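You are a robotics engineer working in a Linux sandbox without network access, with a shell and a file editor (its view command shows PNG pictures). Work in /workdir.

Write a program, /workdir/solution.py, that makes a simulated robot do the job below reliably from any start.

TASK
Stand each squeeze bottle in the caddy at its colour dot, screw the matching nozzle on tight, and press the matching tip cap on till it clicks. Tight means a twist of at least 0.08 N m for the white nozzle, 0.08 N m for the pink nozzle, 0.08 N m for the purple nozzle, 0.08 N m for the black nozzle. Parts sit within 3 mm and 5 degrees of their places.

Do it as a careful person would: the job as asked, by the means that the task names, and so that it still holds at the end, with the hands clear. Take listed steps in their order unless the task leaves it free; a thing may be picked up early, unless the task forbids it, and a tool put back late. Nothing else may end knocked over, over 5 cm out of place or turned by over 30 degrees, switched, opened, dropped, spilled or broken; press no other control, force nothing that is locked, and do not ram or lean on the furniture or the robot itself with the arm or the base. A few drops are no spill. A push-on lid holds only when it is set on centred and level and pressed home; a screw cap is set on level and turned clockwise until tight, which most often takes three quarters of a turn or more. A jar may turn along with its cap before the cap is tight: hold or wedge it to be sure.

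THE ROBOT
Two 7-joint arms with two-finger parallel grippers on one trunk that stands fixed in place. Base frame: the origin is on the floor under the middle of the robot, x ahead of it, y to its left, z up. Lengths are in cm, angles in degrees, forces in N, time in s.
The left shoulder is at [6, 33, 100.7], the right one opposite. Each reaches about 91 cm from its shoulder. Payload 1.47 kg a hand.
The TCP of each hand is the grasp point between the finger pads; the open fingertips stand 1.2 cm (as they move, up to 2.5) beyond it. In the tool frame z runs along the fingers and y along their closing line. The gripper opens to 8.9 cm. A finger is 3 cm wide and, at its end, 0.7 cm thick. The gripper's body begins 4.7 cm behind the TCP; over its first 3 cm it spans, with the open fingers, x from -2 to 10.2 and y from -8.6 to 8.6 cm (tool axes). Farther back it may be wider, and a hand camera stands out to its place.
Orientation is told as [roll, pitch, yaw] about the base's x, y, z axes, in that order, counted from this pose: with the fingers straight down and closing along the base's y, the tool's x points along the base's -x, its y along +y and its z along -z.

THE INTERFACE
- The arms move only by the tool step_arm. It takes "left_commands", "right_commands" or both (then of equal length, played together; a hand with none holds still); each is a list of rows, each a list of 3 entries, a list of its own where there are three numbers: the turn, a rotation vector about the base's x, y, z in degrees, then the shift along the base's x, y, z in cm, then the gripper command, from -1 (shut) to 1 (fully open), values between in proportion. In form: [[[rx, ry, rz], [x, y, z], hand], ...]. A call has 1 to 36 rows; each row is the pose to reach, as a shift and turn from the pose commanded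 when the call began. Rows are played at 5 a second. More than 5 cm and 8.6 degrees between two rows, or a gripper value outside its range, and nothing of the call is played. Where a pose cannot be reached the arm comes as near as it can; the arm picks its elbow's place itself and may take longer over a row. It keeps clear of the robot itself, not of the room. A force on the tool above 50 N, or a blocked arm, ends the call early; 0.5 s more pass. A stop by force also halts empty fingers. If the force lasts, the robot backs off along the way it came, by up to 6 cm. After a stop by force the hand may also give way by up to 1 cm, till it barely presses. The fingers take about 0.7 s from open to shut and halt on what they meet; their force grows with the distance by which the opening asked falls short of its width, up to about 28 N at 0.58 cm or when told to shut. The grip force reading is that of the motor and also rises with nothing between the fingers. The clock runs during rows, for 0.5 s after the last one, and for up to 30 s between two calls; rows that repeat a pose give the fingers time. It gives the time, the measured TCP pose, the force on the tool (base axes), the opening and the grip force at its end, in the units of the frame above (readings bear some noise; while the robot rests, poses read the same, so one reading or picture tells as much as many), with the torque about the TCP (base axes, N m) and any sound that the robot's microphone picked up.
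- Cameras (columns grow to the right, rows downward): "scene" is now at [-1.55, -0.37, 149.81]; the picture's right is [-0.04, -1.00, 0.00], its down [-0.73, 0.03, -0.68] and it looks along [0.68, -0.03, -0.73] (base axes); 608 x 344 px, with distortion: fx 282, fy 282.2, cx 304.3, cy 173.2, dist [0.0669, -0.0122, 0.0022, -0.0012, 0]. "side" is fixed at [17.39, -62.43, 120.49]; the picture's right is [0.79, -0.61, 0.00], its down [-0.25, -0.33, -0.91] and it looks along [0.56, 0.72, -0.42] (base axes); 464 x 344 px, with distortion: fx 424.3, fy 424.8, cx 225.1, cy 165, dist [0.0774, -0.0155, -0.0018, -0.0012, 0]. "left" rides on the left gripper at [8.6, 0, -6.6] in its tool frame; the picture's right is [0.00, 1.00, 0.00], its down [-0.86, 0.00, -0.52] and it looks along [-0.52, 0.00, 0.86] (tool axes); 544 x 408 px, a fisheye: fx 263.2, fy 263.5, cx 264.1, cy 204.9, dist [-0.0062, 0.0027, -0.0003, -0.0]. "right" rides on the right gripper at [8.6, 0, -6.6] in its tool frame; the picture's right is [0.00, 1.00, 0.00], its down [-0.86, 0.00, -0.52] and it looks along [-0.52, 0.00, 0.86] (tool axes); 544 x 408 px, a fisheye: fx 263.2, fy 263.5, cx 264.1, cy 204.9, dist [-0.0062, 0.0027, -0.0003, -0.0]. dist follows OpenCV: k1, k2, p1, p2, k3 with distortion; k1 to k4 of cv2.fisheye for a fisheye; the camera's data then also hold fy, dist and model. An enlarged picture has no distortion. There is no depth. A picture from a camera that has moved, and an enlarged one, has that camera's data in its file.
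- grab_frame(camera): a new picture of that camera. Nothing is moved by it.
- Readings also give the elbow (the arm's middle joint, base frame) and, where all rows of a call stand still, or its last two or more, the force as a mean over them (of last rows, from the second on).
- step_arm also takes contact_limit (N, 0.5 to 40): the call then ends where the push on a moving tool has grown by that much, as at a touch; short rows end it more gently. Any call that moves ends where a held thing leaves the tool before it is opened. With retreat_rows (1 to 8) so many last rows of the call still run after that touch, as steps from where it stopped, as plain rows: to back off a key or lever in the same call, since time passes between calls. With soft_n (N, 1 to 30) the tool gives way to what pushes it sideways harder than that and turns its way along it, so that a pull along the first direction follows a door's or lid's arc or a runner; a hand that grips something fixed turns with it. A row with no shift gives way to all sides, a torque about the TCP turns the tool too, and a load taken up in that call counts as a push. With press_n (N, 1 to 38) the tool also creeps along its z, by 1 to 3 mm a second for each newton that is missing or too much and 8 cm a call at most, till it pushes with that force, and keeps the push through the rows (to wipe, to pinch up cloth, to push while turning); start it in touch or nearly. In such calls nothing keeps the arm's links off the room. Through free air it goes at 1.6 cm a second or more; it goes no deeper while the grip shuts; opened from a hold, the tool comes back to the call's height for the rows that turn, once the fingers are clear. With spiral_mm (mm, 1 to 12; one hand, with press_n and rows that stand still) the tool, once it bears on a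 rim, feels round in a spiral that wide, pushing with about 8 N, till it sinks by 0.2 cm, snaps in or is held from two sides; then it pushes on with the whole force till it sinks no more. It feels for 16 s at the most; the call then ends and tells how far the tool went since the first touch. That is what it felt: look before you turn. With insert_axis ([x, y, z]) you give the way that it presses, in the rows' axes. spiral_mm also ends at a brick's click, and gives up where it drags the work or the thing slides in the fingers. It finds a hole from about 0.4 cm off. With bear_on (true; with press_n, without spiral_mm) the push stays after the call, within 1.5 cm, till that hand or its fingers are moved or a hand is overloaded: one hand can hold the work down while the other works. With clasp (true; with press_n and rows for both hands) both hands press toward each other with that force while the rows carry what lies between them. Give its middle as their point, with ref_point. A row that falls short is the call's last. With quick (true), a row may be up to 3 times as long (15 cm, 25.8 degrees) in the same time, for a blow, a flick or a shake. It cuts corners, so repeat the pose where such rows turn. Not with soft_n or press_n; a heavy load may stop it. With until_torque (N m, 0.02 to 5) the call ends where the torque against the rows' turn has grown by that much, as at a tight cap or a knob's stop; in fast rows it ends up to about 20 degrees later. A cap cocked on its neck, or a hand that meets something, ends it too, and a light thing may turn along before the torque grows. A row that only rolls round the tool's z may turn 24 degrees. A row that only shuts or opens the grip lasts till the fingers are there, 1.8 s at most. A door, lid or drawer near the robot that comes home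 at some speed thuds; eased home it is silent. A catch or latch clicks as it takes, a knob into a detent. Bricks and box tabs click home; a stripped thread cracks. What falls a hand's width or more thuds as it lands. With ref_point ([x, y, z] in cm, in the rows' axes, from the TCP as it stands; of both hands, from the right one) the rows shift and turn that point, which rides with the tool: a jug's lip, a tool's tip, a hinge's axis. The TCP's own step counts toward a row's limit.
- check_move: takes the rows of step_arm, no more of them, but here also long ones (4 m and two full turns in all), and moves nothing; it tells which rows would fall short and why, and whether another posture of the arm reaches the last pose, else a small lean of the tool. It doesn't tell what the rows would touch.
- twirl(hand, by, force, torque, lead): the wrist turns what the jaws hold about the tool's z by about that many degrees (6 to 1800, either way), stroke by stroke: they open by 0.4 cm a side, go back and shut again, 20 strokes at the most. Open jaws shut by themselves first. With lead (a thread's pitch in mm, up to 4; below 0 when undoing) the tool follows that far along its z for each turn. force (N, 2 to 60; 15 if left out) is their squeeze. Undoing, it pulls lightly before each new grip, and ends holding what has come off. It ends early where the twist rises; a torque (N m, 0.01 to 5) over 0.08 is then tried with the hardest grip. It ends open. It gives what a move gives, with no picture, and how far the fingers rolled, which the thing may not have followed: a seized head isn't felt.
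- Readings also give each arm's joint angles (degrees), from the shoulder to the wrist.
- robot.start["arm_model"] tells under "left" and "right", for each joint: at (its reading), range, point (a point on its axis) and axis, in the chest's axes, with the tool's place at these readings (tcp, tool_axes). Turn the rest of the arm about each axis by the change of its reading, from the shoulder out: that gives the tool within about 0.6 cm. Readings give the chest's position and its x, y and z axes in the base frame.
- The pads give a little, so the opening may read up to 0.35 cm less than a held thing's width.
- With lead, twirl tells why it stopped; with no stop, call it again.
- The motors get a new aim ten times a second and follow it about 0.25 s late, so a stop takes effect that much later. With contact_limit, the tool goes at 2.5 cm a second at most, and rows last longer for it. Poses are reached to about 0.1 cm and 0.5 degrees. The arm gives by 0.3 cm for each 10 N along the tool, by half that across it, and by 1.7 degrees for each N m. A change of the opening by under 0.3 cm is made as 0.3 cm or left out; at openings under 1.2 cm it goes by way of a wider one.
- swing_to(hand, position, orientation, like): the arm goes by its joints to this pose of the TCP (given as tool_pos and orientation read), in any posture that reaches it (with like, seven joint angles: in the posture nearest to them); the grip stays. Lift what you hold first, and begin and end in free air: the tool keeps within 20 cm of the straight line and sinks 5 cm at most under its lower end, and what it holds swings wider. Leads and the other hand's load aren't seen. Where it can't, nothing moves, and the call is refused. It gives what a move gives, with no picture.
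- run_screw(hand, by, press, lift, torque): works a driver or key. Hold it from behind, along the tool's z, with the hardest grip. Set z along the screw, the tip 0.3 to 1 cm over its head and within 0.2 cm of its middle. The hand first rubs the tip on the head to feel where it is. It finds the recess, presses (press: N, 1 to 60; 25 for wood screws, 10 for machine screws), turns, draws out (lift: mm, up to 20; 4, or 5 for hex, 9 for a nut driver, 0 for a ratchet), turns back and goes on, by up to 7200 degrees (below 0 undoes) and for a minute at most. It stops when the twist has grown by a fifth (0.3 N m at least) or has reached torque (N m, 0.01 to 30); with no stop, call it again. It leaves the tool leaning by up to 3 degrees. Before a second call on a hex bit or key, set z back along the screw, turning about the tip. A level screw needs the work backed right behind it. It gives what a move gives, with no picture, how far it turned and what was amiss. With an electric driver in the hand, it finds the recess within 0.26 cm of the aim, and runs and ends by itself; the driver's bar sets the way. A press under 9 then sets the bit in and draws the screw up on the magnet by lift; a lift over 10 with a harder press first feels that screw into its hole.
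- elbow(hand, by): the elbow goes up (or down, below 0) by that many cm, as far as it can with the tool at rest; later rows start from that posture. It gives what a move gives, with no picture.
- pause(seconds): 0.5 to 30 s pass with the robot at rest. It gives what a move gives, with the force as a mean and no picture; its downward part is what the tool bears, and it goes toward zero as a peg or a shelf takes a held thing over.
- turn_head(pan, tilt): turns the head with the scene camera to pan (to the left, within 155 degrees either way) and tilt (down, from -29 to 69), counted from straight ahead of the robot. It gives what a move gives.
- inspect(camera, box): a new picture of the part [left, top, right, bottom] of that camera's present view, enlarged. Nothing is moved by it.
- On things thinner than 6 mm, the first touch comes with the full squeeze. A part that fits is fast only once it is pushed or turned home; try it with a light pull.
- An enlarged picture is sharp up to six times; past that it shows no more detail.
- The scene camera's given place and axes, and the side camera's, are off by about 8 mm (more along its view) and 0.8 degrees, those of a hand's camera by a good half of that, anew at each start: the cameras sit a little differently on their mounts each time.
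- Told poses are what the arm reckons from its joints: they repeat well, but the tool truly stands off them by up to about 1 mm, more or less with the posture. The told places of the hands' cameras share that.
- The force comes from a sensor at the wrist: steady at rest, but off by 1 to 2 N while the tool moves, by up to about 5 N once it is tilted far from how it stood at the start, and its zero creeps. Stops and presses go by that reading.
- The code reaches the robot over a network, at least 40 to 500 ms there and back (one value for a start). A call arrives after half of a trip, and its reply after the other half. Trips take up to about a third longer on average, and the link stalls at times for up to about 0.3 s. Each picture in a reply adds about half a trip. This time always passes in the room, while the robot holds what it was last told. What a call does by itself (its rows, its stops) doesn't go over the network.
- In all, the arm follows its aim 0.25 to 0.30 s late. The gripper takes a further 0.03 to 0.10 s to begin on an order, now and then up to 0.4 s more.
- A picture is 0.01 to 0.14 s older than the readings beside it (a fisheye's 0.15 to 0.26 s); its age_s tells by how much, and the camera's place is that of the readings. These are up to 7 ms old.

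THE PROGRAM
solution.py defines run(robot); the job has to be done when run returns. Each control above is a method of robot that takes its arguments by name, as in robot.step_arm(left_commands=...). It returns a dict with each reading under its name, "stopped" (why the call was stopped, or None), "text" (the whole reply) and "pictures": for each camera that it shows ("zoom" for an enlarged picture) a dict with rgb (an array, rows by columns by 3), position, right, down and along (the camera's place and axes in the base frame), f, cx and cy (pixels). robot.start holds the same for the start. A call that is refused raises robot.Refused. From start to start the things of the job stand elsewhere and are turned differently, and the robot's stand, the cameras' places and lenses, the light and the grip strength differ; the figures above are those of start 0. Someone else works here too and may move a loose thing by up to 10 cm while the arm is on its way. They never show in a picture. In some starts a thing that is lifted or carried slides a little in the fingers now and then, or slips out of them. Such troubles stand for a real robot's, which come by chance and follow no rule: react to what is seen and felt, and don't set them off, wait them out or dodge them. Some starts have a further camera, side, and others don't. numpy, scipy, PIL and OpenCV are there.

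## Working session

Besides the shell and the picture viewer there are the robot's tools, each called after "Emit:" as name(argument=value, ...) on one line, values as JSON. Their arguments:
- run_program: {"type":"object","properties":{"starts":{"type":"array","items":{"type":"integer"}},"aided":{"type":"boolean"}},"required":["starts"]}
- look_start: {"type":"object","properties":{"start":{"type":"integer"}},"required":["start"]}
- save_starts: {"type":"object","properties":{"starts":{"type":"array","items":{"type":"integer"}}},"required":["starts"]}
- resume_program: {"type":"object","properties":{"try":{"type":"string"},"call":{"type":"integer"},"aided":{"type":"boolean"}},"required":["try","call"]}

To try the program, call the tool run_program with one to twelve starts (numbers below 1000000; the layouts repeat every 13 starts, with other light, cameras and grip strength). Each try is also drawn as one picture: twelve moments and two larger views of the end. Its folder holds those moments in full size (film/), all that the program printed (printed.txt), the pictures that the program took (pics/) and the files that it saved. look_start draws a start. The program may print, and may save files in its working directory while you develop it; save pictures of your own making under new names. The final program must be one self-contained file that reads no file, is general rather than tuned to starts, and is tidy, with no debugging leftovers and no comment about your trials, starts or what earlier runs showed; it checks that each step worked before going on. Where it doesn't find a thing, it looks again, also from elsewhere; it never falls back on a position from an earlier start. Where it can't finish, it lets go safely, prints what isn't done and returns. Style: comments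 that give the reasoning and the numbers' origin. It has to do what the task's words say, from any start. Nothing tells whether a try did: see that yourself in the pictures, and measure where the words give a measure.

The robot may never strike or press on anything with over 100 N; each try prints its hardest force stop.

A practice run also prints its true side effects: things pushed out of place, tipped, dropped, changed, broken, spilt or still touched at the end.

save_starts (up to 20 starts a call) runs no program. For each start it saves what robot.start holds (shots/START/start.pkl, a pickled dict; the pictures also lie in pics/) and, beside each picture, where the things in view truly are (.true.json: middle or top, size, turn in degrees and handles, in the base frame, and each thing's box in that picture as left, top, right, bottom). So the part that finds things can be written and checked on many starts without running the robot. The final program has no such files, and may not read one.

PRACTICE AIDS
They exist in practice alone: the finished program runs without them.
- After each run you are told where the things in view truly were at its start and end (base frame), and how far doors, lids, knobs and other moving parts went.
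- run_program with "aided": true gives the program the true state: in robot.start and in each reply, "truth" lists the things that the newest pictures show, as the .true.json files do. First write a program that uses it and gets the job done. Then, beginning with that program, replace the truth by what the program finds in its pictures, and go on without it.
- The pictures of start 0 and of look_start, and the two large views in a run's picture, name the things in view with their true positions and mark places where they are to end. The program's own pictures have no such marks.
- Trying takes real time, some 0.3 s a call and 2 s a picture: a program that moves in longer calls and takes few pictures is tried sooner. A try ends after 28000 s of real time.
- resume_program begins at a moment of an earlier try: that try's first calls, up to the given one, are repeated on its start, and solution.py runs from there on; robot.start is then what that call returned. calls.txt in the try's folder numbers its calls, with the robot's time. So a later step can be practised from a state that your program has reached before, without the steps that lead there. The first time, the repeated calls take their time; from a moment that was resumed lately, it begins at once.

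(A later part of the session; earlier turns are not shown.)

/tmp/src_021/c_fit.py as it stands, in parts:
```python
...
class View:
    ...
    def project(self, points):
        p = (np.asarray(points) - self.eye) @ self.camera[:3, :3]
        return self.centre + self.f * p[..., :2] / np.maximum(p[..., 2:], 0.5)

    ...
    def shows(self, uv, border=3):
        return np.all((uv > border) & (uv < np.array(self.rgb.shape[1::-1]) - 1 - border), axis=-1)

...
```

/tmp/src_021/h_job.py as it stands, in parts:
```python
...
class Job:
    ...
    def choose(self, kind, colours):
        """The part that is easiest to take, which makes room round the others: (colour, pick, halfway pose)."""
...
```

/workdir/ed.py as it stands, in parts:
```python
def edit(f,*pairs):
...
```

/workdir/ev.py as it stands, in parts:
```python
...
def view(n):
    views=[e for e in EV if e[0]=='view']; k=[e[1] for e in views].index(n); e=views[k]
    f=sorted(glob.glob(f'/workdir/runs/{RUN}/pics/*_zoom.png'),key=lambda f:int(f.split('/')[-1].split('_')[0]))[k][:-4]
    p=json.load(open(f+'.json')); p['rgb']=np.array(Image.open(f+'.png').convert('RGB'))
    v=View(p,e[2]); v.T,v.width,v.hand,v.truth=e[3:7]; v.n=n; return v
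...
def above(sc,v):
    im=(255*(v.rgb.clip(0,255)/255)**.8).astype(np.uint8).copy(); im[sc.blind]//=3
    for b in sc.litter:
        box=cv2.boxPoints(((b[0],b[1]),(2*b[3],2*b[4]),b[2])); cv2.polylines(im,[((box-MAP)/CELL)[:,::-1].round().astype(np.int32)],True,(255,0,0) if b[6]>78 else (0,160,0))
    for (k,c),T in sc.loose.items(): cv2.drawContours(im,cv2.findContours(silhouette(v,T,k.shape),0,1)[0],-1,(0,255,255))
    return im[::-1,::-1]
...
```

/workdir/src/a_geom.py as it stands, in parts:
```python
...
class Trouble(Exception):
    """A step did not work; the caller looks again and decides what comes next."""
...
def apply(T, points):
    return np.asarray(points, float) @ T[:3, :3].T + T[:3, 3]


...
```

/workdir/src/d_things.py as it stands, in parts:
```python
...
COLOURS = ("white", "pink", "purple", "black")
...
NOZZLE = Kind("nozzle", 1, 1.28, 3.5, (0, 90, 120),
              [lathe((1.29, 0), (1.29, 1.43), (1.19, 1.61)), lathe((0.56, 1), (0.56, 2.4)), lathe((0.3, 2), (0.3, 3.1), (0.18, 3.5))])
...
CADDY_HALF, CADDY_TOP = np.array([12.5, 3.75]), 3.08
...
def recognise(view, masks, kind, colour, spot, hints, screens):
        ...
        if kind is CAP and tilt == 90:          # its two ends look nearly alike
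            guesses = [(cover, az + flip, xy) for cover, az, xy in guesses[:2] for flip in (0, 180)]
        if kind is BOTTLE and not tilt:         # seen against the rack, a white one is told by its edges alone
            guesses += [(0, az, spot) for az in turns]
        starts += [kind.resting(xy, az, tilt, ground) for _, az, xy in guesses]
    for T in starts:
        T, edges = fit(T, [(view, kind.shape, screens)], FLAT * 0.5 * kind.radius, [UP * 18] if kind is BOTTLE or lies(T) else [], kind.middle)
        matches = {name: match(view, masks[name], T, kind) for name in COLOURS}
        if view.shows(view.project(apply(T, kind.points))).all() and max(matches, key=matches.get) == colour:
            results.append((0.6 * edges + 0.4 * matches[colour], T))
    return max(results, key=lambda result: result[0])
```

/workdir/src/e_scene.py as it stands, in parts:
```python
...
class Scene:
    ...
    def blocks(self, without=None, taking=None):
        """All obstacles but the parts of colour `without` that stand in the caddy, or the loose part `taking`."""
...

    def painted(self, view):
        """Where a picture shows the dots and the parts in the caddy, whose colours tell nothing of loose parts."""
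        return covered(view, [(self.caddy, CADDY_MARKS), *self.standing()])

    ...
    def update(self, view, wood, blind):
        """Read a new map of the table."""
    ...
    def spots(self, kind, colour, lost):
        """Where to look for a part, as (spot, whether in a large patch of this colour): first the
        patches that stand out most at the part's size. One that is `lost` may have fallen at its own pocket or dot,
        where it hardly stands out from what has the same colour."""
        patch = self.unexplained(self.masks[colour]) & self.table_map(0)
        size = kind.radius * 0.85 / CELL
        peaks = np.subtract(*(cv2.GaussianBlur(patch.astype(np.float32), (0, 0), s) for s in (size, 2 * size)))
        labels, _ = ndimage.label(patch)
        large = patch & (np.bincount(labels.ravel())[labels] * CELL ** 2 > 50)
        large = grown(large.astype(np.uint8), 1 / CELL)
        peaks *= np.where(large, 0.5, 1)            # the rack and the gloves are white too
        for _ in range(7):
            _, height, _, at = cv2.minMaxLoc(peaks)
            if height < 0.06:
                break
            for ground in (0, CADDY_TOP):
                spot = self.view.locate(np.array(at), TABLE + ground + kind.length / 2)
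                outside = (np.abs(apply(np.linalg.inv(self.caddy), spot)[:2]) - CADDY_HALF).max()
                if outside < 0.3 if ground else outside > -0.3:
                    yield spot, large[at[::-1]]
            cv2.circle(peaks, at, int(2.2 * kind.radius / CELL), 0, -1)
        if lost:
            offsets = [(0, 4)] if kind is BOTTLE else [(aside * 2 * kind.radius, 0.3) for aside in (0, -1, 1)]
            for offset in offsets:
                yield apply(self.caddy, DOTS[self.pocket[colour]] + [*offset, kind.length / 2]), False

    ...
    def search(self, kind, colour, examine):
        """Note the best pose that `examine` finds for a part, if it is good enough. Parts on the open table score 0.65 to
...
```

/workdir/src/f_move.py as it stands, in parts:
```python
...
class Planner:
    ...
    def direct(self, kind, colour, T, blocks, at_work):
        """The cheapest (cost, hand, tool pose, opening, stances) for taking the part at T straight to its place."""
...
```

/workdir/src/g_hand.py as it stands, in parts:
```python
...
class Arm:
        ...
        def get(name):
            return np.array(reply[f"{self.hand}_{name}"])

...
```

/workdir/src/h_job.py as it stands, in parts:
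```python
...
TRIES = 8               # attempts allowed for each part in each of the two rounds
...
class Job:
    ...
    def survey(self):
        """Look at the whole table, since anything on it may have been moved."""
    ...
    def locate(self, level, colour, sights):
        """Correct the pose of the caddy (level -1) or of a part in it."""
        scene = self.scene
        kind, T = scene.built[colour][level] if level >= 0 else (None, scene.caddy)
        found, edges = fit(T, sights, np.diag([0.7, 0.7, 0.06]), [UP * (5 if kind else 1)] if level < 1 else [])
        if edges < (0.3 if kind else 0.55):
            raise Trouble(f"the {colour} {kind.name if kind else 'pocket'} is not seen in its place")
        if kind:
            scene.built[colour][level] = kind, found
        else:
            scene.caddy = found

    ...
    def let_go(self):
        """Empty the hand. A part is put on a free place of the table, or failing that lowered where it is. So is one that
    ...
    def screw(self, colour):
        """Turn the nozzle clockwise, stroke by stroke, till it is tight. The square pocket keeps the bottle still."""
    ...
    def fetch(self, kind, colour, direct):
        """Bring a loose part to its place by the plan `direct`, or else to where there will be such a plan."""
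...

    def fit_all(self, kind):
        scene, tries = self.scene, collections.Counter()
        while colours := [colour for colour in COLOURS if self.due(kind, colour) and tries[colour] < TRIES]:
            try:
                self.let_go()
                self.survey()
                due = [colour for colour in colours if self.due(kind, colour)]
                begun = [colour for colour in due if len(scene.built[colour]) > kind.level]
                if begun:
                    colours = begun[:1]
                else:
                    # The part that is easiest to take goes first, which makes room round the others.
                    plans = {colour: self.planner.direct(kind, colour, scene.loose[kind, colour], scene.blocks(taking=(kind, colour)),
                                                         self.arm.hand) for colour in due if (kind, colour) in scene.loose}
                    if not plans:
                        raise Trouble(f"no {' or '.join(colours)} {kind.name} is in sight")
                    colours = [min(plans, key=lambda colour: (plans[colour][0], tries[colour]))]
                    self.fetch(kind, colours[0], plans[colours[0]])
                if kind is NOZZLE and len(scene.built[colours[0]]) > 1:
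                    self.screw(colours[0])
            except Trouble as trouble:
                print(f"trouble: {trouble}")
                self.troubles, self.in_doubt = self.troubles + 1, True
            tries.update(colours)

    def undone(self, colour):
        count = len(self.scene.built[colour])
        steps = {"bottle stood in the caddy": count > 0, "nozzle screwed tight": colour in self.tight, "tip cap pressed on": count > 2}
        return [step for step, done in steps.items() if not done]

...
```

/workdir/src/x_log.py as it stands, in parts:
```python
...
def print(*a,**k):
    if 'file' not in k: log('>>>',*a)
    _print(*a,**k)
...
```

```bash
cd /workdir && grep -E "== (pick|drag)|>>>|rec .* white bottle|fit close" runs/024_start8/log.txt | cut -c1-150 | head -70; echo; grep -h -E "rec [0-9]+ white bottle" runs/02[234]_*/log.txt | awk '{print}' | python -c "
import sys,re
v=[]
for l in sys.stdin:
    m=re.search(r'\] ([\d.]+) .*err \[(.*?)\]',l)
    if m and max(abs(float(x)) for x in m[2].split())>4: v.append(float(m[1]))
print(len(v),sorted(v)[-25:])"
```

```text
  31    rec 31 white bottle [66.63  0.17 77.8 ] 0.80 white squeeze bottle err [ 0.13  0.06 -0.  ] tilt 0.0/0 yaw 0.4
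  44 == pick bottle purple right
  49    fit close_look bottle 0.69 moved 0.14 0.7 purple squeeze bottle err [ 0.04 -0.03 -0.  ] tilt 0.0/0 yaw -0.1
  49    fit close_look bottle 0.69 moved 0.14 13.3 purple squeeze bottle err [ 0.04 -0.03 -0.  ] tilt 0.0/0 yaw -0.0
  49    fit close_look bottle 0.69 moved 0.14 14.5 purple squeeze bottle err [ 0.04 -0.03 -0.  ] tilt 0.0/0 yaw -0.2
  58 >>> INJECT b 0.01
  69 >>> trouble: the bottle is no longer between the fingers
  78 == pick bottle white left
  99    fit close_look bottle 0.71 moved 0.14 0.1 white squeeze bottle err [ 0.06 -0.06 -0.  ] tilt 0.0/0 yaw 0.2
  99    fit close_look bottle 0.70 moved 0.14 14.0 white squeeze bottle err [ 0.06 -0.06 -0.  ] tilt 0.0/0 yaw 0.4
  99    fit close_look bottle 0.71 moved 0.14 13.8 white squeeze bottle err [ 0.06 -0.06 -0.  ] tilt 0.0/0 yaw 0.2
 107 >>> INJECT m 0.56
 118 >>> trouble: the bottle is no longer between the fingers
 127    rec 127 white bottle [86.02 13.16 77.8 ] 0.38 white squeeze bottle err [-0.98 -0.18 -0.32] tilt 0.0/70 yaw -2.6
 128    rec 128 white bottle [83.85 13.29 80.88] 0.37 white squeeze bottle err [-0.96 -0.18 -0.32] tilt 0.0/70 yaw -2.5
 129    rec 129 white bottle [ 66.92 -19.41  77.8 ] 0.47 purple squeeze bottle err [ -7.42 -21.43   0.05] tilt 90.0/90 yaw 16.9
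 130    rec 130 white bottle [ 66.74 -27.51  77.8 ] 0.44 purple squeeze bottle err [ -7.36 -23.87   0.05] tilt 90.0/90 yaw 17.3
 131    rec 131 white bottle [ 66.92 -23.87  77.8 ] 0.50 purple squeeze bottle err [ -7.38 -21.42   0.05] tilt 90.0/90 yaw 16.6
 132 == pick bottle pink left
 138    fit close_look bottle 0.64 moved 0.20 0.4 pink squeeze bottle err [ 0.04 -0.03 -0.  ] tilt 0.0/0 yaw -0.8
 138    fit close_look bottle 0.64 moved 0.20 14.3 pink squeeze bottle err [ 0.04 -0.03 -0.  ] tilt 0.0/0 yaw -0.7
 138    fit close_look bottle 0.63 moved 0.20 13.2 pink squeeze bottle err [ 0.03 -0.03 -0.  ] tilt 0.0/0 yaw -1.2
 147 >>> INJECT n 0.97
 159 >>> pink bottle: in place
 166    rec 166 white bottle [86.02 13.08 77.8 ] 0.38 white squeeze bottle err [-0.96 -0.21 -0.3 ] tilt 0.0/70 yaw -2.1
 167    rec 167 white bottle [83.85 13.22 80.88] 0.38 white squeeze bottle err [-0.96 -0.21 -0.3 ] tilt 0.0/70 yaw -2.0
 168    rec 168 white bottle [ 66.92 -19.4   77.8 ] 0.48 purple squeeze bottle err [ -7.39 -21.48   0.05] tilt 90.0/90 yaw 16.8
 169    rec 169 white bottle [ 66.82 -27.59  77.8 ] 0.46 purple squeeze bottle err [ -7.39 -27.86   0.05] tilt 90.0/90 yaw 16.8
 170    rec 170 white bottle [ 66.82 -23.04  77.8 ] 0.53 purple squeeze bottle err [ -7.39 -22.41   0.05] tilt 90.0/90 yaw 16.7
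 171    rec 171 white bottle [83.1  12.95 80.98] 0.38 white squeeze bottle err [-0.95 -0.21 -0.3 ] tilt 0.0/70 yaw -1.7
 172 == pick bottle black right
 184    fit close_look bottle 0.57 moved 0.16 0.1 black squeeze bottle err [-0.02  0.02 -0.  ] tilt 0.0/0 yaw 0.3
 184    fit close_look bottle 0.57 moved 0.16 13.8 black squeeze bottle err [-0.02  0.02 -0.  ] tilt 0.0/0 yaw 0.4
 184    fit close_look bottle 0.58 moved 0.16 14.0 black squeeze bottle err [-0.02  0.02 -0.  ] tilt 0.0/0 yaw 0.3
 193 >>> INJECT b 0.08
 204 >>> trouble: the bottle is no longer between the fingers
 217    rec 217 white bottle [85.79 13.96 77.8 ] 0.37 white squeeze bottle err [-1.69 -0.22 -0.31] tilt 0.0/70 yaw 1.4
 218    rec 218 white bottle [83.6  13.36 80.88] 0.51 white squeeze bottle err [-1.36 -0.12  1.88] tilt 0.0/70 yaw -0.5
 219    rec 219 white bottle [78.16 -6.04 77.8 ] 0.00 
 220    rec 220 white bottle [ 66.8  -19.76  77.8 ] 0.46 black squeeze bottle err [-10.65 -15.2   -1.85] tilt 90.0/49 yaw -9.0
 221    rec 221 white bottle [ 66.71 -35.3   77.8 ] 0.51 black squeeze bottle err [-11.6  -33.57   0.1 ] tilt 0.0/49 yaw 28.6
 222    rec 222 white bottle [ 66.71 -23.39  77.8 ] 0.47 black squeeze bottle err [-10.63 -15.19  -1.85] tilt 90.0/49 yaw -9.0
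 223    rec 223 white bottle [ 66.8  -31.66  77.8 ] 0.43 black squeeze bottle err [-10.31 -23.35  -1.85] tilt 90.0/49 yaw -8.8
 224    rec 224 white bottle [ 66.8  -27.03  77.8 ] 0.41 black squeeze bottle err [-11.59 -23.72   0.1 ] tilt 0.0/49 yaw 34.8
 225    rec 225 white bottle [82.89 13.24 80.97] 0.51 white squeeze bottle err [-1.48 -0.15  1.97] tilt 0.0/70 yaw -0.4
 227 == pick bottle white left
 236    fit close_look bottle 0.22 moved 0.70 0.9 white squeeze bottle err [-2.06 -0.05  1.88] tilt 0.0/70 yaw -1.5
 236    fit close_look bottle 0.24 moved 0.75 12.5 white squeeze bottle err [-1.98 -0.55  1.88] tilt 0.0/70 yaw 0.9
 236    fit close_look bottle 0.17 moved 0.76 9.2 white squeeze bottle err [-2.11  0.    1.88] tilt 0.0/70 yaw -5.3
 236 >>> trouble: the white bottle is not where it was
 246    rec 246 white bottle [85.75 14.64 77.8 ] 0.70 white squeeze bottle err [0.38 0.03 0.02] tilt 68.0/70 yaw -0.4
 247    rec 247 white bottle [83.6  12.88 80.88] 0.71 white squeeze bottle err [0.38 0.03 0.02] tilt 68.0/70 yaw -0.4
 248    rec 248 white bottle [78.38 -5.83 77.8 ] 0.24 black squeeze bottle err [ 0.17 -1.1   0.1 ] tilt 0.0/49 yaw -35.1
 249    rec 249 white bottle [ 66.82 -20.85  77.8 ] 0.48 black squeeze bottle err [-10.53 -15.93  -1.85] tilt 90.0/49 yaw -9.0
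 250    rec 250 white bottle [ 66.91 -24.48  77.8 ] 0.48 black squeeze bottle err [-10.54 -15.93  -1.85] tilt 90.0/49 yaw -9.2
 251    rec 251 white bottle [ 66.82 -31.13  77.8 ] 0.35 black squeeze bottle err [-10.55 -24.96  -1.85] tilt 90.0/49 yaw -8.1
 252    rec 252 white bottle [ 66.82 -37.86  77.8 ] 0.43 black squeeze bottle err [-11.71 -35.09   0.1 ] tilt 0.0/49 yaw -11.1
 253    rec 253 white bottle [ 66.91 -41.5   77.8 ] 0.47 black squeeze bottle err [-10.23 -37.26  -1.85] tilt 90.0/49 yaw -9.4
 254    rec 254 white bottle [83.08 13.03 80.97] 0.72 white squeeze bottle err [0.39 0.03 0.02] tilt 68.0/70 yaw -0.5
 257 == pick bottle purple left
 261    fit close_look bottle 0.71 moved 0.22 0.2 purple squeeze bottle err [ 0.03 -0.03  0.05] tilt 90.0/90 yaw -0.2
 261    fit close_look bottle 0.71 moved 0.73 14.2 purple squeeze bottle err [ 0.03 -0.03  0.05] tilt 90.0/90 yaw -0.2
 261    fit close_look bottle 0.71 moved 1.14 13.7 purple squeeze bottle err [ 0.03 -0.03  0.05] tilt 90.0/90 yaw -0.2
 273 >>> purple bottle: moved to where it can be taken
 281 == pick bottle purple left
 285    fit close_look bottle 0.74 moved 0.17 0.3 purple squeeze bottle err [ 0.07 -0.08  0.05] tilt 90.0/90 yaw 0.3
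 285    fit close_look bottle 0.41 moved 0.74 10.6 purple squeeze bottle err [ 0.14 -0.14  0.05] tilt 90.0/90 yaw 3.9
 285    fit close_look bottle 0.32 moved 0.15 5.5 purple squeeze bottle err [-0.04  0.11  0.05] tilt 90.0/90 yaw -7.9
 305 >>> purple bottle: in place
 312 >>> trouble: there is no way to take the black bottle

103 [0.5, 0.5, 0.5, 0.5, 0.5, 0.51, 0.51, 0.51, 0.51, 0.51, 0.51, 0.51, 0.51, 0.51, 0.51, 0.52, 0.52, 0.52, 0.52, 0.53, 0.53, 0.53, 0.55, 0.58, 0.58]
```

```bash
cd /workdir && cat > /tmp/e8.py <<'EOF'
from ed import edit
edit('src/d_things.py',('view.shows(view.project(apply(T, kind.points))).all() and','view.shows(view.project(apply(T, kind.points))).mean() > 0.5 and'))
edit('src/e_scene.py',
('''                outside = (np.abs(apply(np.linalg.inv(self.caddy), spot)[:2]) - CADDY_HALF).max()
                if outside < 0.3 if ground else outside > -0.3:''','''                if self.off_caddy(spot) < 0.3 if ground else self.off_caddy(spot) > -0.3:'''),
('''    def painted(self, view):''','''    def off_caddy(self, point):
        """How far a point lies outside the caddy, seen from above."""
        return (np.abs(apply(np.linalg.inv(self.caddy), point)[:2]) - CADDY_HALF).max()

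    def painted(self, view):'''))
edit('src/h_job.py',
('if edges < (0.3 if kind else 0.55):','if edges < (0.3 if kind else 0.45):'),
(('    def fit_all(self, kind):','    def undone('),'''    def choose(self, kind, colours, tries):
        """The loose part to fetch next, as (colour, its direct plan). One that has fallen at the caddy goes first, before
        the others hem it in; else the one that is easiest to take, which makes room round the rest."""
        scene, ranks = self.scene, {}
        for colour in colours:
            if (T := scene.loose.get((kind, colour))) is not None:
                plan = self.planner.direct(kind, colour, T, scene.blocks(taking=(kind, colour)), self.arm.hand)
                urgent = scene.off_caddy(apply(T, kind.middle)) < kind.radius + 1 and tries[colour] < TRIES / 2
                ranks[not urgent, plan[0], tries[colour]] = colour, plan
        if not ranks:
            raise Trouble(f"no {' or '.join(colours)} {kind.name} is in sight")
        return ranks[min(ranks)]

    def fit_all(self, kind):
        built, tries = self.scene.built, collections.Counter()
        while colours := [colour for colour in COLOURS if self.due(kind, colour) and tries[colour] < TRIES]:
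            try:
                self.let_go()
                self.survey()
                due = [colour for colour in colours if self.due(kind, colour)]
                set_on = [colour for colour in due if len(built[colour]) > kind.level]
                if set_on:
                    colours = set_on[:1]
                elif due:
                    colour, plan = self.choose(kind, due, tries)
                    colours = [colour]
                    self.fetch(kind, colour, plan)
                if kind is NOZZLE and due and len(built[colours[0]]) > 1:
                    self.screw(colours[0])
            except Trouble as trouble:
                print(f"trouble: {trouble}")
                self.troubles, self.in_doubt = self.troubles + 1, True
            tries.update(colours)

'''))
EOF
PYTHONPATH=. python /tmp/e8.py; grep -n "self.built = " src/e_scene.py
```

```text
75:        self.built = {colour: [] for colour in COLOURS}     # colour: the (kind, pose) of what is in place
147:            self.built = {colour: [(kind, carry @ at) for kind, at in parts] for colour, parts in self.built.items()}
```

```bash
cd /workdir && cat > /tmp/e9.py <<'EOF'
from ed import edit
edit('src/h_job.py',
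(('    def choose(self, kind','    def undone('),'''    def choose(self, kind, colours, tries):
        """The colour to go on with, and the direct plan for its part (None for a nozzle that only has to be turned).
        A part that has fallen at the caddy goes first, before the others hem it in; else the one that is easiest to
        take, which makes room round the rest."""
        scene, ranks = self.scene, {}
        for colour in colours:
            if self.due(kind, colour) and len(scene.built[colour]) > kind.level:
                return colour, None
            if self.due(kind, colour) and (T := scene.loose.get((kind, colour))) is not None:
                plan = self.planner.direct(kind, colour, T, scene.blocks(taking=(kind, colour)), self.arm.hand)
                urgent = scene.off_caddy(apply(T, kind.middle)) < kind.radius + 1 and tries[colour] < TRIES / 2
                ranks[not urgent, plan[0], tries[colour]] = colour, plan
        if not ranks:
            raise Trouble(f"no {' or '.join(colours)} {kind.name} is in sight")
        return ranks[min(ranks)]

    def fit_all(self, kind):
        tries = collections.Counter()
        while colours := [colour for colour in COLOURS if self.due(kind, colour) and tries[colour] < TRIES]:
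            try:
                self.let_go()
                self.survey()
                colour, plan = self.choose(kind, colours, tries)
                colours = [colour]
                if plan:
                    self.fetch(kind, colour, plan)
                if kind is NOZZLE and len(self.scene.built[colour]) > 1:
                    self.screw(colour)
            except Trouble as trouble:
                print(f"trouble: {trouble}")
                self.troubles, self.in_doubt = self.troubles + 1, True
            tries.update(colours)

'''))
EOF
PYTHONPATH=. python /tmp/e9.py; echo "0.5 0 0 bmmnn 1" > inject.txt; ./mk.sh dev
```

```text
1934 solution.py
```

Emit:
run_program(starts=[0,6,8,10,1,3], aided=true)

```text
start 0: the program ran to its end; ended at 514 s after 381 calls; force stops 0; side effects: none; picture: runs/025_start0/film.png
truly, at the start (base frame, cm): bottle caddy middle [80.0, 0.0, 75.6], turned -82.0 degrees; white squeeze bottle middle [70.5, -9.7, 77.8], turned -172.0 degrees; pink squeeze bottle middle [70.6, -2.0, 77.8], turned -103.0 degrees; purple squeeze bottle middle [61.8, -23.6, 77.8], turned -7.0 degrees; black squeeze bottle middle [53.5, 14.8, 77.8], turned 90.0 degrees; white nozzle middle [71.0, -15.1, 75.7], turned 179.0 degrees; white tip cap middle [59.2, -6.5, 74.7], turned 108.0 degrees; pink nozzle middle [60.0, -11.7, 75.3], turned -81.0 degrees; pink tip cap middle [62.4, 1.7, 74.7], turned 167.0 degrees; purple nozzle middle [71.2, 17.2, 75.3], turned 170.0 degrees; purple tip cap middle [49.0, -23.2, 74.7], turned -96.0 degrees; black nozzle middle [62.6, 10.5, 75.3], turned 48.0 degrees; black tip cap middle [50.4, -8.1, 74.7], turned -90.0 degrees; green dosing cup middle [54.2, -29.8, 76.0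], turned 180.0 degrees; green dosing cup middle [54.2, -36.4, 76.0], turned 180.0 degrees; green dosing cup middle [54.2, -43.0, 76.0], turned 180.0 degrees
truly, at the end (base frame, cm): bottle caddy middle [80.0, 0.0, 75.6], turned -82.0 degrees; white squeeze bottle middle [79.5, 9.1, 78.6], turned -172.0 degrees; pink squeeze bottle middle [80.3, 3.0, 78.6], turned -83.0 degrees; purple squeeze bottle middle [81.2, -2.9, 78.6], turned 8.0 degrees; black squeeze bottle middle [82.0, -8.8, 78.6], turned -82.0 degrees; white nozzle middle [71.0, -15.1, 75.7], turned 179.0 degrees; white tip cap middle [59.2, -6.5, 74.7], turned 108.0 degrees; pink nozzle middle [60.0, -11.7, 75.3], turned -81.0 degrees; pink tip cap middle [62.4, 1.7, 74.7], turned 167.0 degrees; purple nozzle middle [71.2, 17.2, 75.3], turned 170.0 degrees; purple tip cap middle [49.0, -23.2, 74.7], turned -96.0 degrees; black nozzle middle [62.6, 10.5, 75.3], turned 48.0 degrees; black tip cap middle [50.4, -8.1, 74.7], turned -90.0 degrees; label card middle [62.0, 43.0, 91.1], turned -90.0 degrees; green dosing cup middle [54.2, -49.6, 76.0], turned 180.0 degrees; green dosing cup middle [54.2, -43.0, 76.0], turned 180.0 degrees
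truly, parts that move: top sink unit drawer slides from 0 (shut) to 475 (open) mm: 0 at the start, 0 to 0 on the way, 0 at the end
INJECT n 0.95
pink bottle: in place
trouble: the bottle is no longer between the fingers
INJECT n 0.81
trouble: the bottle is no longer between the fingers
white bottle: in place
purple bottle: moved to where it can be taken
INJECT b 0.26
trouble: the bottle is no longer between the fingers
trouble: the bottle is no longer between the fingers
purple bottle: in place
trouble: there is no way to take the black bottle
black bottle: drawn into the open
black bottle: in place
white: NOT DONE: nozzle screwed tight, tip cap pressed on
pink: NOT DONE: nozzle screwed tight, tip cap pressed on
purple: NOT DONE: nozzle screwed tight, tip cap pressed on
black: NOT DONE: nozzle screwed tight, tip cap pressed on
381 calls, 300s real, cpu 52s

start 6: the program ran to its end; ended at 825 s after 457 calls; force stops 0; side effects: none; picture: runs/025_start6/film.png
truly, at the start (base frame, cm): bottle caddy middle [77.3, -3.1, 75.6], turned -91.0 degrees; white squeeze bottle middle [66.7, -16.2, 77.8], turned -86.0 degrees; pink squeeze bottle middle [74.3, 14.9, 77.8], turned 104.0 degrees; purple squeeze bottle middle [76.3, -24.2, 77.8], turned -115.0 degrees; black squeeze bottle middle [62.6, 15.1, 77.8], turned 136.0 degrees; white nozzle middle [66.7, -8.7, 75.3], turned 156.0 degrees; white tip cap middle [57.4, -8.0, 74.7], turned -92.0 degrees; pink nozzle middle [62.0, -22.6, 75.3], turned -98.0 degrees; pink tip cap middle [60.2, 2.9, 74.7], turned -98.0 degrees; purple nozzle middle [61.5, 8.0, 75.3], turned -31.0 degrees; purple tip cap middle [51.2, -17.1, 74.7], turned -146.0 degrees; black nozzle middle [69.4, 2.5, 75.3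], turned 50.0 degrees; black tip cap middle [54.0, 0.0, 74.7], turned -156.0 degrees; green dosing cup middle [54.2, -29.8, 76.0], turned 180.0 degrees; green dosing cup middle [54.2, -36.4, 76.0], turned 180.0 degrees; label card middle [62.0, 43.0, 91.1], turned -90.0 degrees
truly, at the end (base frame, cm): bottle caddy middle [77.4, -3.1, 75.6], turned -91.0 degrees; white squeeze bottle middle [78.2, 5.8, 78.6], turned -91.0 degrees; pink squeeze bottle middle [78.2, -0.2, 78.6], turned 89.0 degrees; purple squeeze bottle middle [78.0, -6.1, 78.6], turned -91.0 degrees; black squeeze bottle middle [78.0, -12.1, 78.6], turned 89.0 degrees; white nozzle middle [66.7, -8.7, 75.3], turned 156.0 degrees; white tip cap middle [57.4, -8.0, 74.7], turned -92.0 degrees; pink nozzle middle [62.0, -22.6, 75.3], turned -98.0 degrees; pink tip cap middle [60.2, 2.9, 74.7], turned -98.0 degrees; purple nozzle middle [61.5, 8.0, 75.3], turned -31.0 degrees; purple tip cap middle [51.2, -17.1, 74.7], turned -146.0 degrees; black nozzle middle [69.4, 2.5, 75.3], turned 50.0 degrees; black tip cap middle [54.0, 0.0, 74.7], turned -156.0 degrees; label card middle [62.0, 43.0, 91.1], turned -90.0 degrees; green dosing cup middle [54.2, -49.6, 76.0], turned 180.0 degrees; green dosing cup middle [54.2, -43.0, 76.0], turned 180.0 degrees
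truly, parts that move: top sink unit drawer slides from 0 (shut) to 475 (open) mm: 0 at the start, 0 to 0 on the way, 0 at the end
INJECT n 0.91
trouble: the bottle is no longer between the fingers
purple bottle: moved to where it can be taken
pink bottle: in place
INJECT n 0.82
trouble: the bottle is no longer between the fingers
trouble: there is no way to take the white bottle
white bottle: drawn into the open
INJECT b 0.01
trouble: the bottle is no longer between the fingers
black bottle: moved to where it can be taken
purple bottle: in place
black bottle: in place
trouble: there is no way to take the white bottle
white bottle: drawn into the open
white bottle: moved to where it can be taken
white bottle: in place
white: NOT DONE: nozzle screwed tight, tip cap pressed on
pink: NOT DONE: nozzle screwed tight, tip cap pressed on
purple: NOT DONE: nozzle screwed tight, tip cap pressed on
black: NOT DONE: nozzle screwed tight, tip cap pressed on
457 calls, 401s real, cpu 64s

start 8: the program ran to its end; ended at 411 s after 248 calls; force stops 0; side effects: none; picture: runs/025_start8/film.png
truly, at the start (base frame, cm): bottle caddy middle [82.7, 4.0, 75.6], turned -81.0 degrees; white squeeze bottle middle [66.4, 0.3, 77.8], turned -6.0 degrees; pink squeeze bottle middle [76.9, 28.1, 77.8], turned 81.0 degrees; purple squeeze bottle middle [72.0, -14.6, 77.8], turned -129.0 degrees; black squeeze bottle middle [70.4, 26.6, 77.8], turned -29.0 degrees; white nozzle middle [71.7, 5.9, 75.3], turned 35.0 degrees; white tip cap middle [60.9, 13.3, 74.7], turned 133.0 degrees; pink nozzle middle [72.9, -5.8, 75.3], turned 82.0 degrees; pink tip cap middle [58.5, 7.1, 74.7], turned 0.0 degrees; purple nozzle middle [67.4, 17.7, 75.3], turned -23.0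 degrees; purple tip cap middle [60.2, -8.2, 74.7], turned 68.0 degrees; black nozzle middle [66.4, 12.0, 75.3], turned -161.0 degrees; black tip cap middle [63.8, 5.1, 74.7], turned -10.0 degrees; green dosing cup middle [59.2, -19.8, 76.0], turned 180.0 degrees; label card middle [67.0, 53.0, 91.1], turned -90.0 degrees; green dosing cup middle [59.2, -26.4, 76.0], turned 180.0 degrees
truly, at the end (base frame, cm): bottle caddy middle [82.7, 4.0, 75.6], turned -81.0 degrees; white squeeze bottle middle [82.1, 13.0, 78.6], turned 9.0 degrees; pink squeeze bottle middle [83.0, 7.1, 78.6], turned 9.0 degrees; purple squeeze bottle middle [83.9, 1.2, 78.6], turned -81.0 degrees; black squeeze bottle middle [84.9, -4.8, 78.6], turned -82.0 degrees; white nozzle middle [70.3, -0.5, 75.3], turned 175.0 degrees; white tip cap middle [60.9, 13.3, 74.7], turned 133.0 degrees; pink nozzle middle [72.9, -5.8, 75.3], turned 82.0 degrees; pink tip cap middle [58.5, 7.1, 74.7], turned 0.0 degrees; purple nozzle middle [67.4, 17.7, 75.3], turned -23.0 degrees; purple tip cap middle [60.2, -8.2, 74.7], turned 68.0 degrees; black nozzle middle [66.4, 12.0, 75.3], turned -161.0 degrees; black tip cap middle [63.8, 5.1, 74.7], turned -10.0 degrees; label card middle [67.0, 53.0, 91.1], turned -90.0 degrees; green dosing cup middle [59.2, -46.2, 76.0], turned 180.0 degrees; green dosing cup middle [59.2, -39.6, 76.0], turned 180.0 degrees
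truly, parts that move: top sink unit drawer slides from 0 (shut) to 475 (open) mm: 0 at the start, 0 to 0 on the way, 0 at the end
INJECT n 0.99
purple bottle: in place
INJECT b 0.07
trouble: the bottle is no longer between the fingers
pink bottle: in place
black bottle: in place
white bottle: moved to where it can be taken
white bottle: in place
white: NOT DONE: nozzle screwed tight, tip cap pressed on
pink: NOT DONE: nozzle screwed tight, tip cap pressed on
purple: NOT DONE: nozzle screwed tight, tip cap pressed on
black: NOT DONE: nozzle screwed tight, tip cap pressed on
248 calls, 220s real, cpu 31s

start 10: the program ran to its end; ended at 600 s after 511 calls; force stops 0; side effects: ps black nozzle on the floor; picture: runs/025_start10/film.png
truly, at the start (base frame, cm): bottle caddy middle [76.9, 11.7, 75.6], turned -88.0 degrees; white squeeze bottle middle [55.0, -13.9, 77.8], turned 1.0 degrees; pink squeeze bottle middle [68.2, 25.9, 77.8], turned -50.0 degrees; purple squeeze bottle middle [70.2, -4.8, 77.8], turned 91.0 degrees; black squeeze bottle middle [55.9, 22.4, 77.8], turned -7.0 degrees; white nozzle middle [61.9, 5.4, 75.3], turned 67.0 degrees; white tip cap middle [57.0, 3.7, 74.7], turned 23.0 degrees; pink nozzle middle [62.6, -7.4, 75.3], turned -38.0 degrees; pink tip cap middle [53.4, 14.0, 74.7], turned 112.0 degrees; purple nozzle middle [62.7, 13.7, 75.3], turned 45.0 degrees; purple tip cap middle [65.5, -13.6, 74.7], turned -132.0 degrees; black nozzle middle [68.7, 13.7, 75.3], turned 179.0 degrees; black tip cap middle [50.9, 0.6, 74.7], turned 128.0 degrees; green dosing cup middle [54.2, -19.8, 76.0], turned 180.0 degrees; green dosing cup middle [54.2, -26.4, 76.0], turned 180.0 degrees; label card middle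 [62.0, 53.0, 91.1], turned -90.0 degrees
truly, at the end (base frame, cm): bottle caddy middle [76.9, 11.7, 75.6], turned -88.0 degrees; white squeeze bottle middle [77.3, 20.7, 78.6], turned 2.0 degrees; pink squeeze bottle middle [77.5, 14.8, 78.6], turned -88.0 degrees; purple squeeze bottle middle [77.8, 8.7, 78.6], turned 92.0 degrees; black squeeze bottle middle [84.0, 5.8, 75.8], turned -90.0 degrees; white nozzle middle [61.9, 5.4, 75.3], turned 67.0 degrees; white tip cap middle [57.0, 3.7, 74.7], turned 23.0 degrees; pink nozzle middle [62.6, -7.4, 75.3], turned -38.0 degrees; pink tip cap middle [53.4, 14.0, 74.7], turned 112.0 degrees; purple nozzle middle [62.7, 13.7, 75.3], turned 47.0 degrees; purple tip cap middle [65.5, -13.6, 74.7], turned -132.0 degrees; black nozzle middle [29.0, -10.7, 1.3], turned -125.0 degrees; black tip cap middle [50.9, 0.6, 74.7], turned 128.0 degrees; label card middle [62.0, 53.0, 91.1], turned -90.0 degrees; green dosing cup middle [54.2, -46.2, 76.0], turned 180.0 degrees; green dosing cup middle [54.2, -39.6, 76.0], turned 180.0 degrees
truly, parts that move: top sink unit drawer slides from 0 (shut) to 475 (open) mm: 0 at the start, 0 to 0 on the way, 0 at the end
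INJECT m 0.52
trouble: the bottle is no longer between the fingers
purple bottle: moved to where it can be taken
INJECT b 0.01
trouble: the bottle is no longer between the fingers
INJECT m 0.71
trouble: the bottle is no longer between the fingers
trouble: the fingers touched something on their way down to the pink bottle
trouble: the pink bottle is not where it was
pink bottle: drawn into the open
white bottle: in place
purple bottle: in place
pink bottle: in place
trouble: there is no way to take the black bottle
trouble: there is no way to take the black bottle
trouble: there is no way to take the black bottle
trouble: there is no way to take the black bottle
trouble: there is no way to take the black bottle
trouble: there is no way to take the black bottle
trouble: there is no way to take the black bottle
white: NOT DONE: nozzle screwed tight, tip cap pressed on
pink: NOT DONE: nozzle screwed tight, tip cap pressed on
purple: NOT DONE: nozzle screwed tight, tip cap pressed on
black: NOT DONE: bottle stood in the caddy, nozzle screwed tight, tip cap pressed on
511 calls, 413s real, cpu 108s

start 1: the program ran to its end; ended at 235 s after 171 calls; force stops 0; side effects: none; picture: runs/025_start1/film.png
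truly, at the start (base frame, cm): bottle caddy middle [79.2, 10.0, 75.6], turned -87.0 degrees; white squeeze bottle middle [56.7, -8.4, 77.8], turned 100.0 degrees; pink squeeze bottle middle [68.8, 25.6, 77.8], turned 0.0 degrees; purple squeeze bottle middle [67.5, -7.9, 77.8], turned 105.0 degrees; black squeeze bottle middle [53.9, 25.8, 77.8], turned 36.0 degrees; white nozzle middle [69.8, 2.7, 75.3], turned -133.0 degrees; white tip cap middle [59.1, 28.5, 74.7], turned 97.0 degrees; pink nozzle middle [59.5, 2.1, 75.3], turned -177.0 degrees; pink tip cap middle [59.7, 7.8, 74.7], turned -106.0 degrees; purple nozzle middle [66.4, 18.1, 75.3], turned 153.0 degrees; purple tip cap middle [54.8, -2.1, 74.7], turned 36.0 degrees; black nozzle middle [70.6, 10.2, 75.3], turned -60.0 degrees; black tip cap middle [57.3, 12.2, 74.7], turned -98.0 degrees; green dosing cup middle [54.2, -14.8, 76.0], turned 180.0 degrees; green dosing cup middle [54.2, -21.4, 76.0], turned 180.0 degrees; green dosing cup middle [54.2, -28.0, 76.0], turned 180.0 degrees
truly, at the end (base frame, cm): bottle caddy middle [79.2, 10.0, 75.6], turned -87.0 degrees; white squeeze bottle middle [79.4, 19.1, 78.6], turned 92.0 degrees; pink squeeze bottle middle [79.9, 13.1, 78.6], turned 3.0 degrees; purple squeeze bottle middle [80.2, 7.1, 78.6], turned 92.0 degrees; black squeeze bottle middle [80.5, 1.1, 78.6], turned 3.0 degrees; white nozzle middle [69.8, 2.7, 75.3], turned -133.0 degrees; white tip cap middle [59.1, 28.5, 74.7], turned 97.0 degrees; pink nozzle middle [59.5, 2.1, 75.3], turned -177.0 degrees; pink tip cap middle [59.7, 7.8, 74.7], turned -106.0 degrees; purple nozzle middle [66.4, 18.1, 75.3], turned 153.0 degrees; purple tip cap middle [54.8, -2.1, 74.7], turned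 36.0 degrees; black nozzle middle [70.6, 10.2, 75.3], turned -60.0 degrees; black tip cap middle [57.3, 12.2, 74.7], turned -98.0 degrees; label card middle [62.0, 58.0, 91.1], turned -90.0 degrees; green dosing cup middle [54.2, -41.2, 76.0], turned 180.0 degrees; green dosing cup middle [54.2, -34.6, 76.0], turned 180.0 degrees
black bottle: in place
white bottle: in place
purple bottle: in place
pink bottle: in place
white: NOT DONE: nozzle screwed tight, tip cap pressed on
pink: NOT DONE: nozzle screwed tight, tip cap pressed on
purple: NOT DONE: nozzle screwed tight, tip cap pressed on
black: NOT DONE: nozzle screwed tight, tip cap pressed on
171 calls, 146s real, cpu 21s

start 3: the program ran to its end; ended at 515 s after 388 calls; force stops 0; side effects: none; picture: runs/025_start3/film.png
truly, at the start (base frame, cm): bottle caddy middle [80.6, 17.7, 75.6], turned -86.0 degrees; white squeeze bottle middle [61.8, 8.8, 77.8], turned -176.0 degrees; pink squeeze bottle middle [73.7, 37.6, 77.8], turned -4.0 degrees; purple squeeze bottle middle [68.4, -1.9, 77.8], turned 67.0 degrees; black squeeze bottle middle [71.1, 24.0, 77.8], turned -92.0 degrees; white nozzle middle [71.4, 18.1, 75.7], turned 174.0 degrees; white tip cap middle [60.0, 23.6, 74.7], turned 22.0 degrees; pink nozzle middle [64.7, 16.5, 75.3], turned 68.0 degrees; pink tip cap middle [57.2, 37.1, 74.7], turned -140.0 degrees; purple nozzle middle [60.3, 30.0, 75.3], turned 1.0 degrees; purple tip cap middle [65.7, 4.2, 74.7], turned -86.0 degrees; black nozzle middle [55.4, 22.2, 75.3], turned 88.0 degrees; black tip cap middle [58.3, 3.4, 74.8], turned 173.0 degrees; green dosing cup middle [54.2, -9.8, 76.0], turned 180.0 degrees; green dosing cup middle [54.2, -16.4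, 76.0], turned 180.0 degrees; label card middle [62.0, 63.0, 91.1], turned -90.0 degrees
truly, at the end (base frame, cm): bottle caddy middle [80.6, 17.7, 75.6], turned -86.0 degrees; white squeeze bottle middle [80.8, 26.7, 78.6], turned -176.0 degrees; pink squeeze bottle middle [81.2, 20.7, 78.6], turned -86.0 degrees; purple squeeze bottle middle [81.6, 14.8, 78.6], turned 94.0 degrees; black squeeze bottle middle [82.0, 8.8, 78.6], turned -86.0 degrees; white nozzle middle [71.4, 18.1, 75.7], turned 174.0 degrees; white tip cap middle [60.0, 23.6, 74.7], turned 22.0 degrees; pink nozzle middle [64.7, 16.5, 75.3], turned 68.0 degrees; pink tip cap middle [57.2, 37.1, 74.7], turned -140.0 degrees; purple nozzle middle [60.3, 30.0, 75.3], turned 1.0 degrees; purple tip cap middle [70.4, 10.1, 74.6], turned 69.0 degrees; black nozzle middle [55.4, 22.2, 75.3], turned 88.0 degrees; black tip cap middle [58.3, 3.4, 74.8], turned 173.0 degrees; label card middle [62.0, 63.0, 91.1], turned -90.0 degrees; green dosing cup middle [54.2, -36.2, 76.0], turned 180.0 degrees; green dosing cup middle [54.2, -29.6, 76.0], turned 180.0 degrees
white bottle: in place
INJECT m 0.71
trouble: the bottle is no longer between the fingers
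purple bottle: moved to where it can be taken
INJECT m 0.51
trouble: the bottle is no longer between the fingers
INJECT n 0.85
trouble: the bottle is no longer between the fingers
pink bottle: moved to where it can be taken
purple bottle: in place
pink bottle: in place
trouble: no black bottle is in sight
black bottle: moved to where it can be taken
black bottle: in place
white: NOT DONE: nozzle screwed tight, tip cap pressed on
pink: NOT DONE: nozzle screwed tight, tip cap pressed on
purple: NOT DONE: nozzle screwed tight, tip cap pressed on
black: NOT DONE: nozzle screwed tight, tip cap pressed on
388 calls, 298s real, cpu 49s
```

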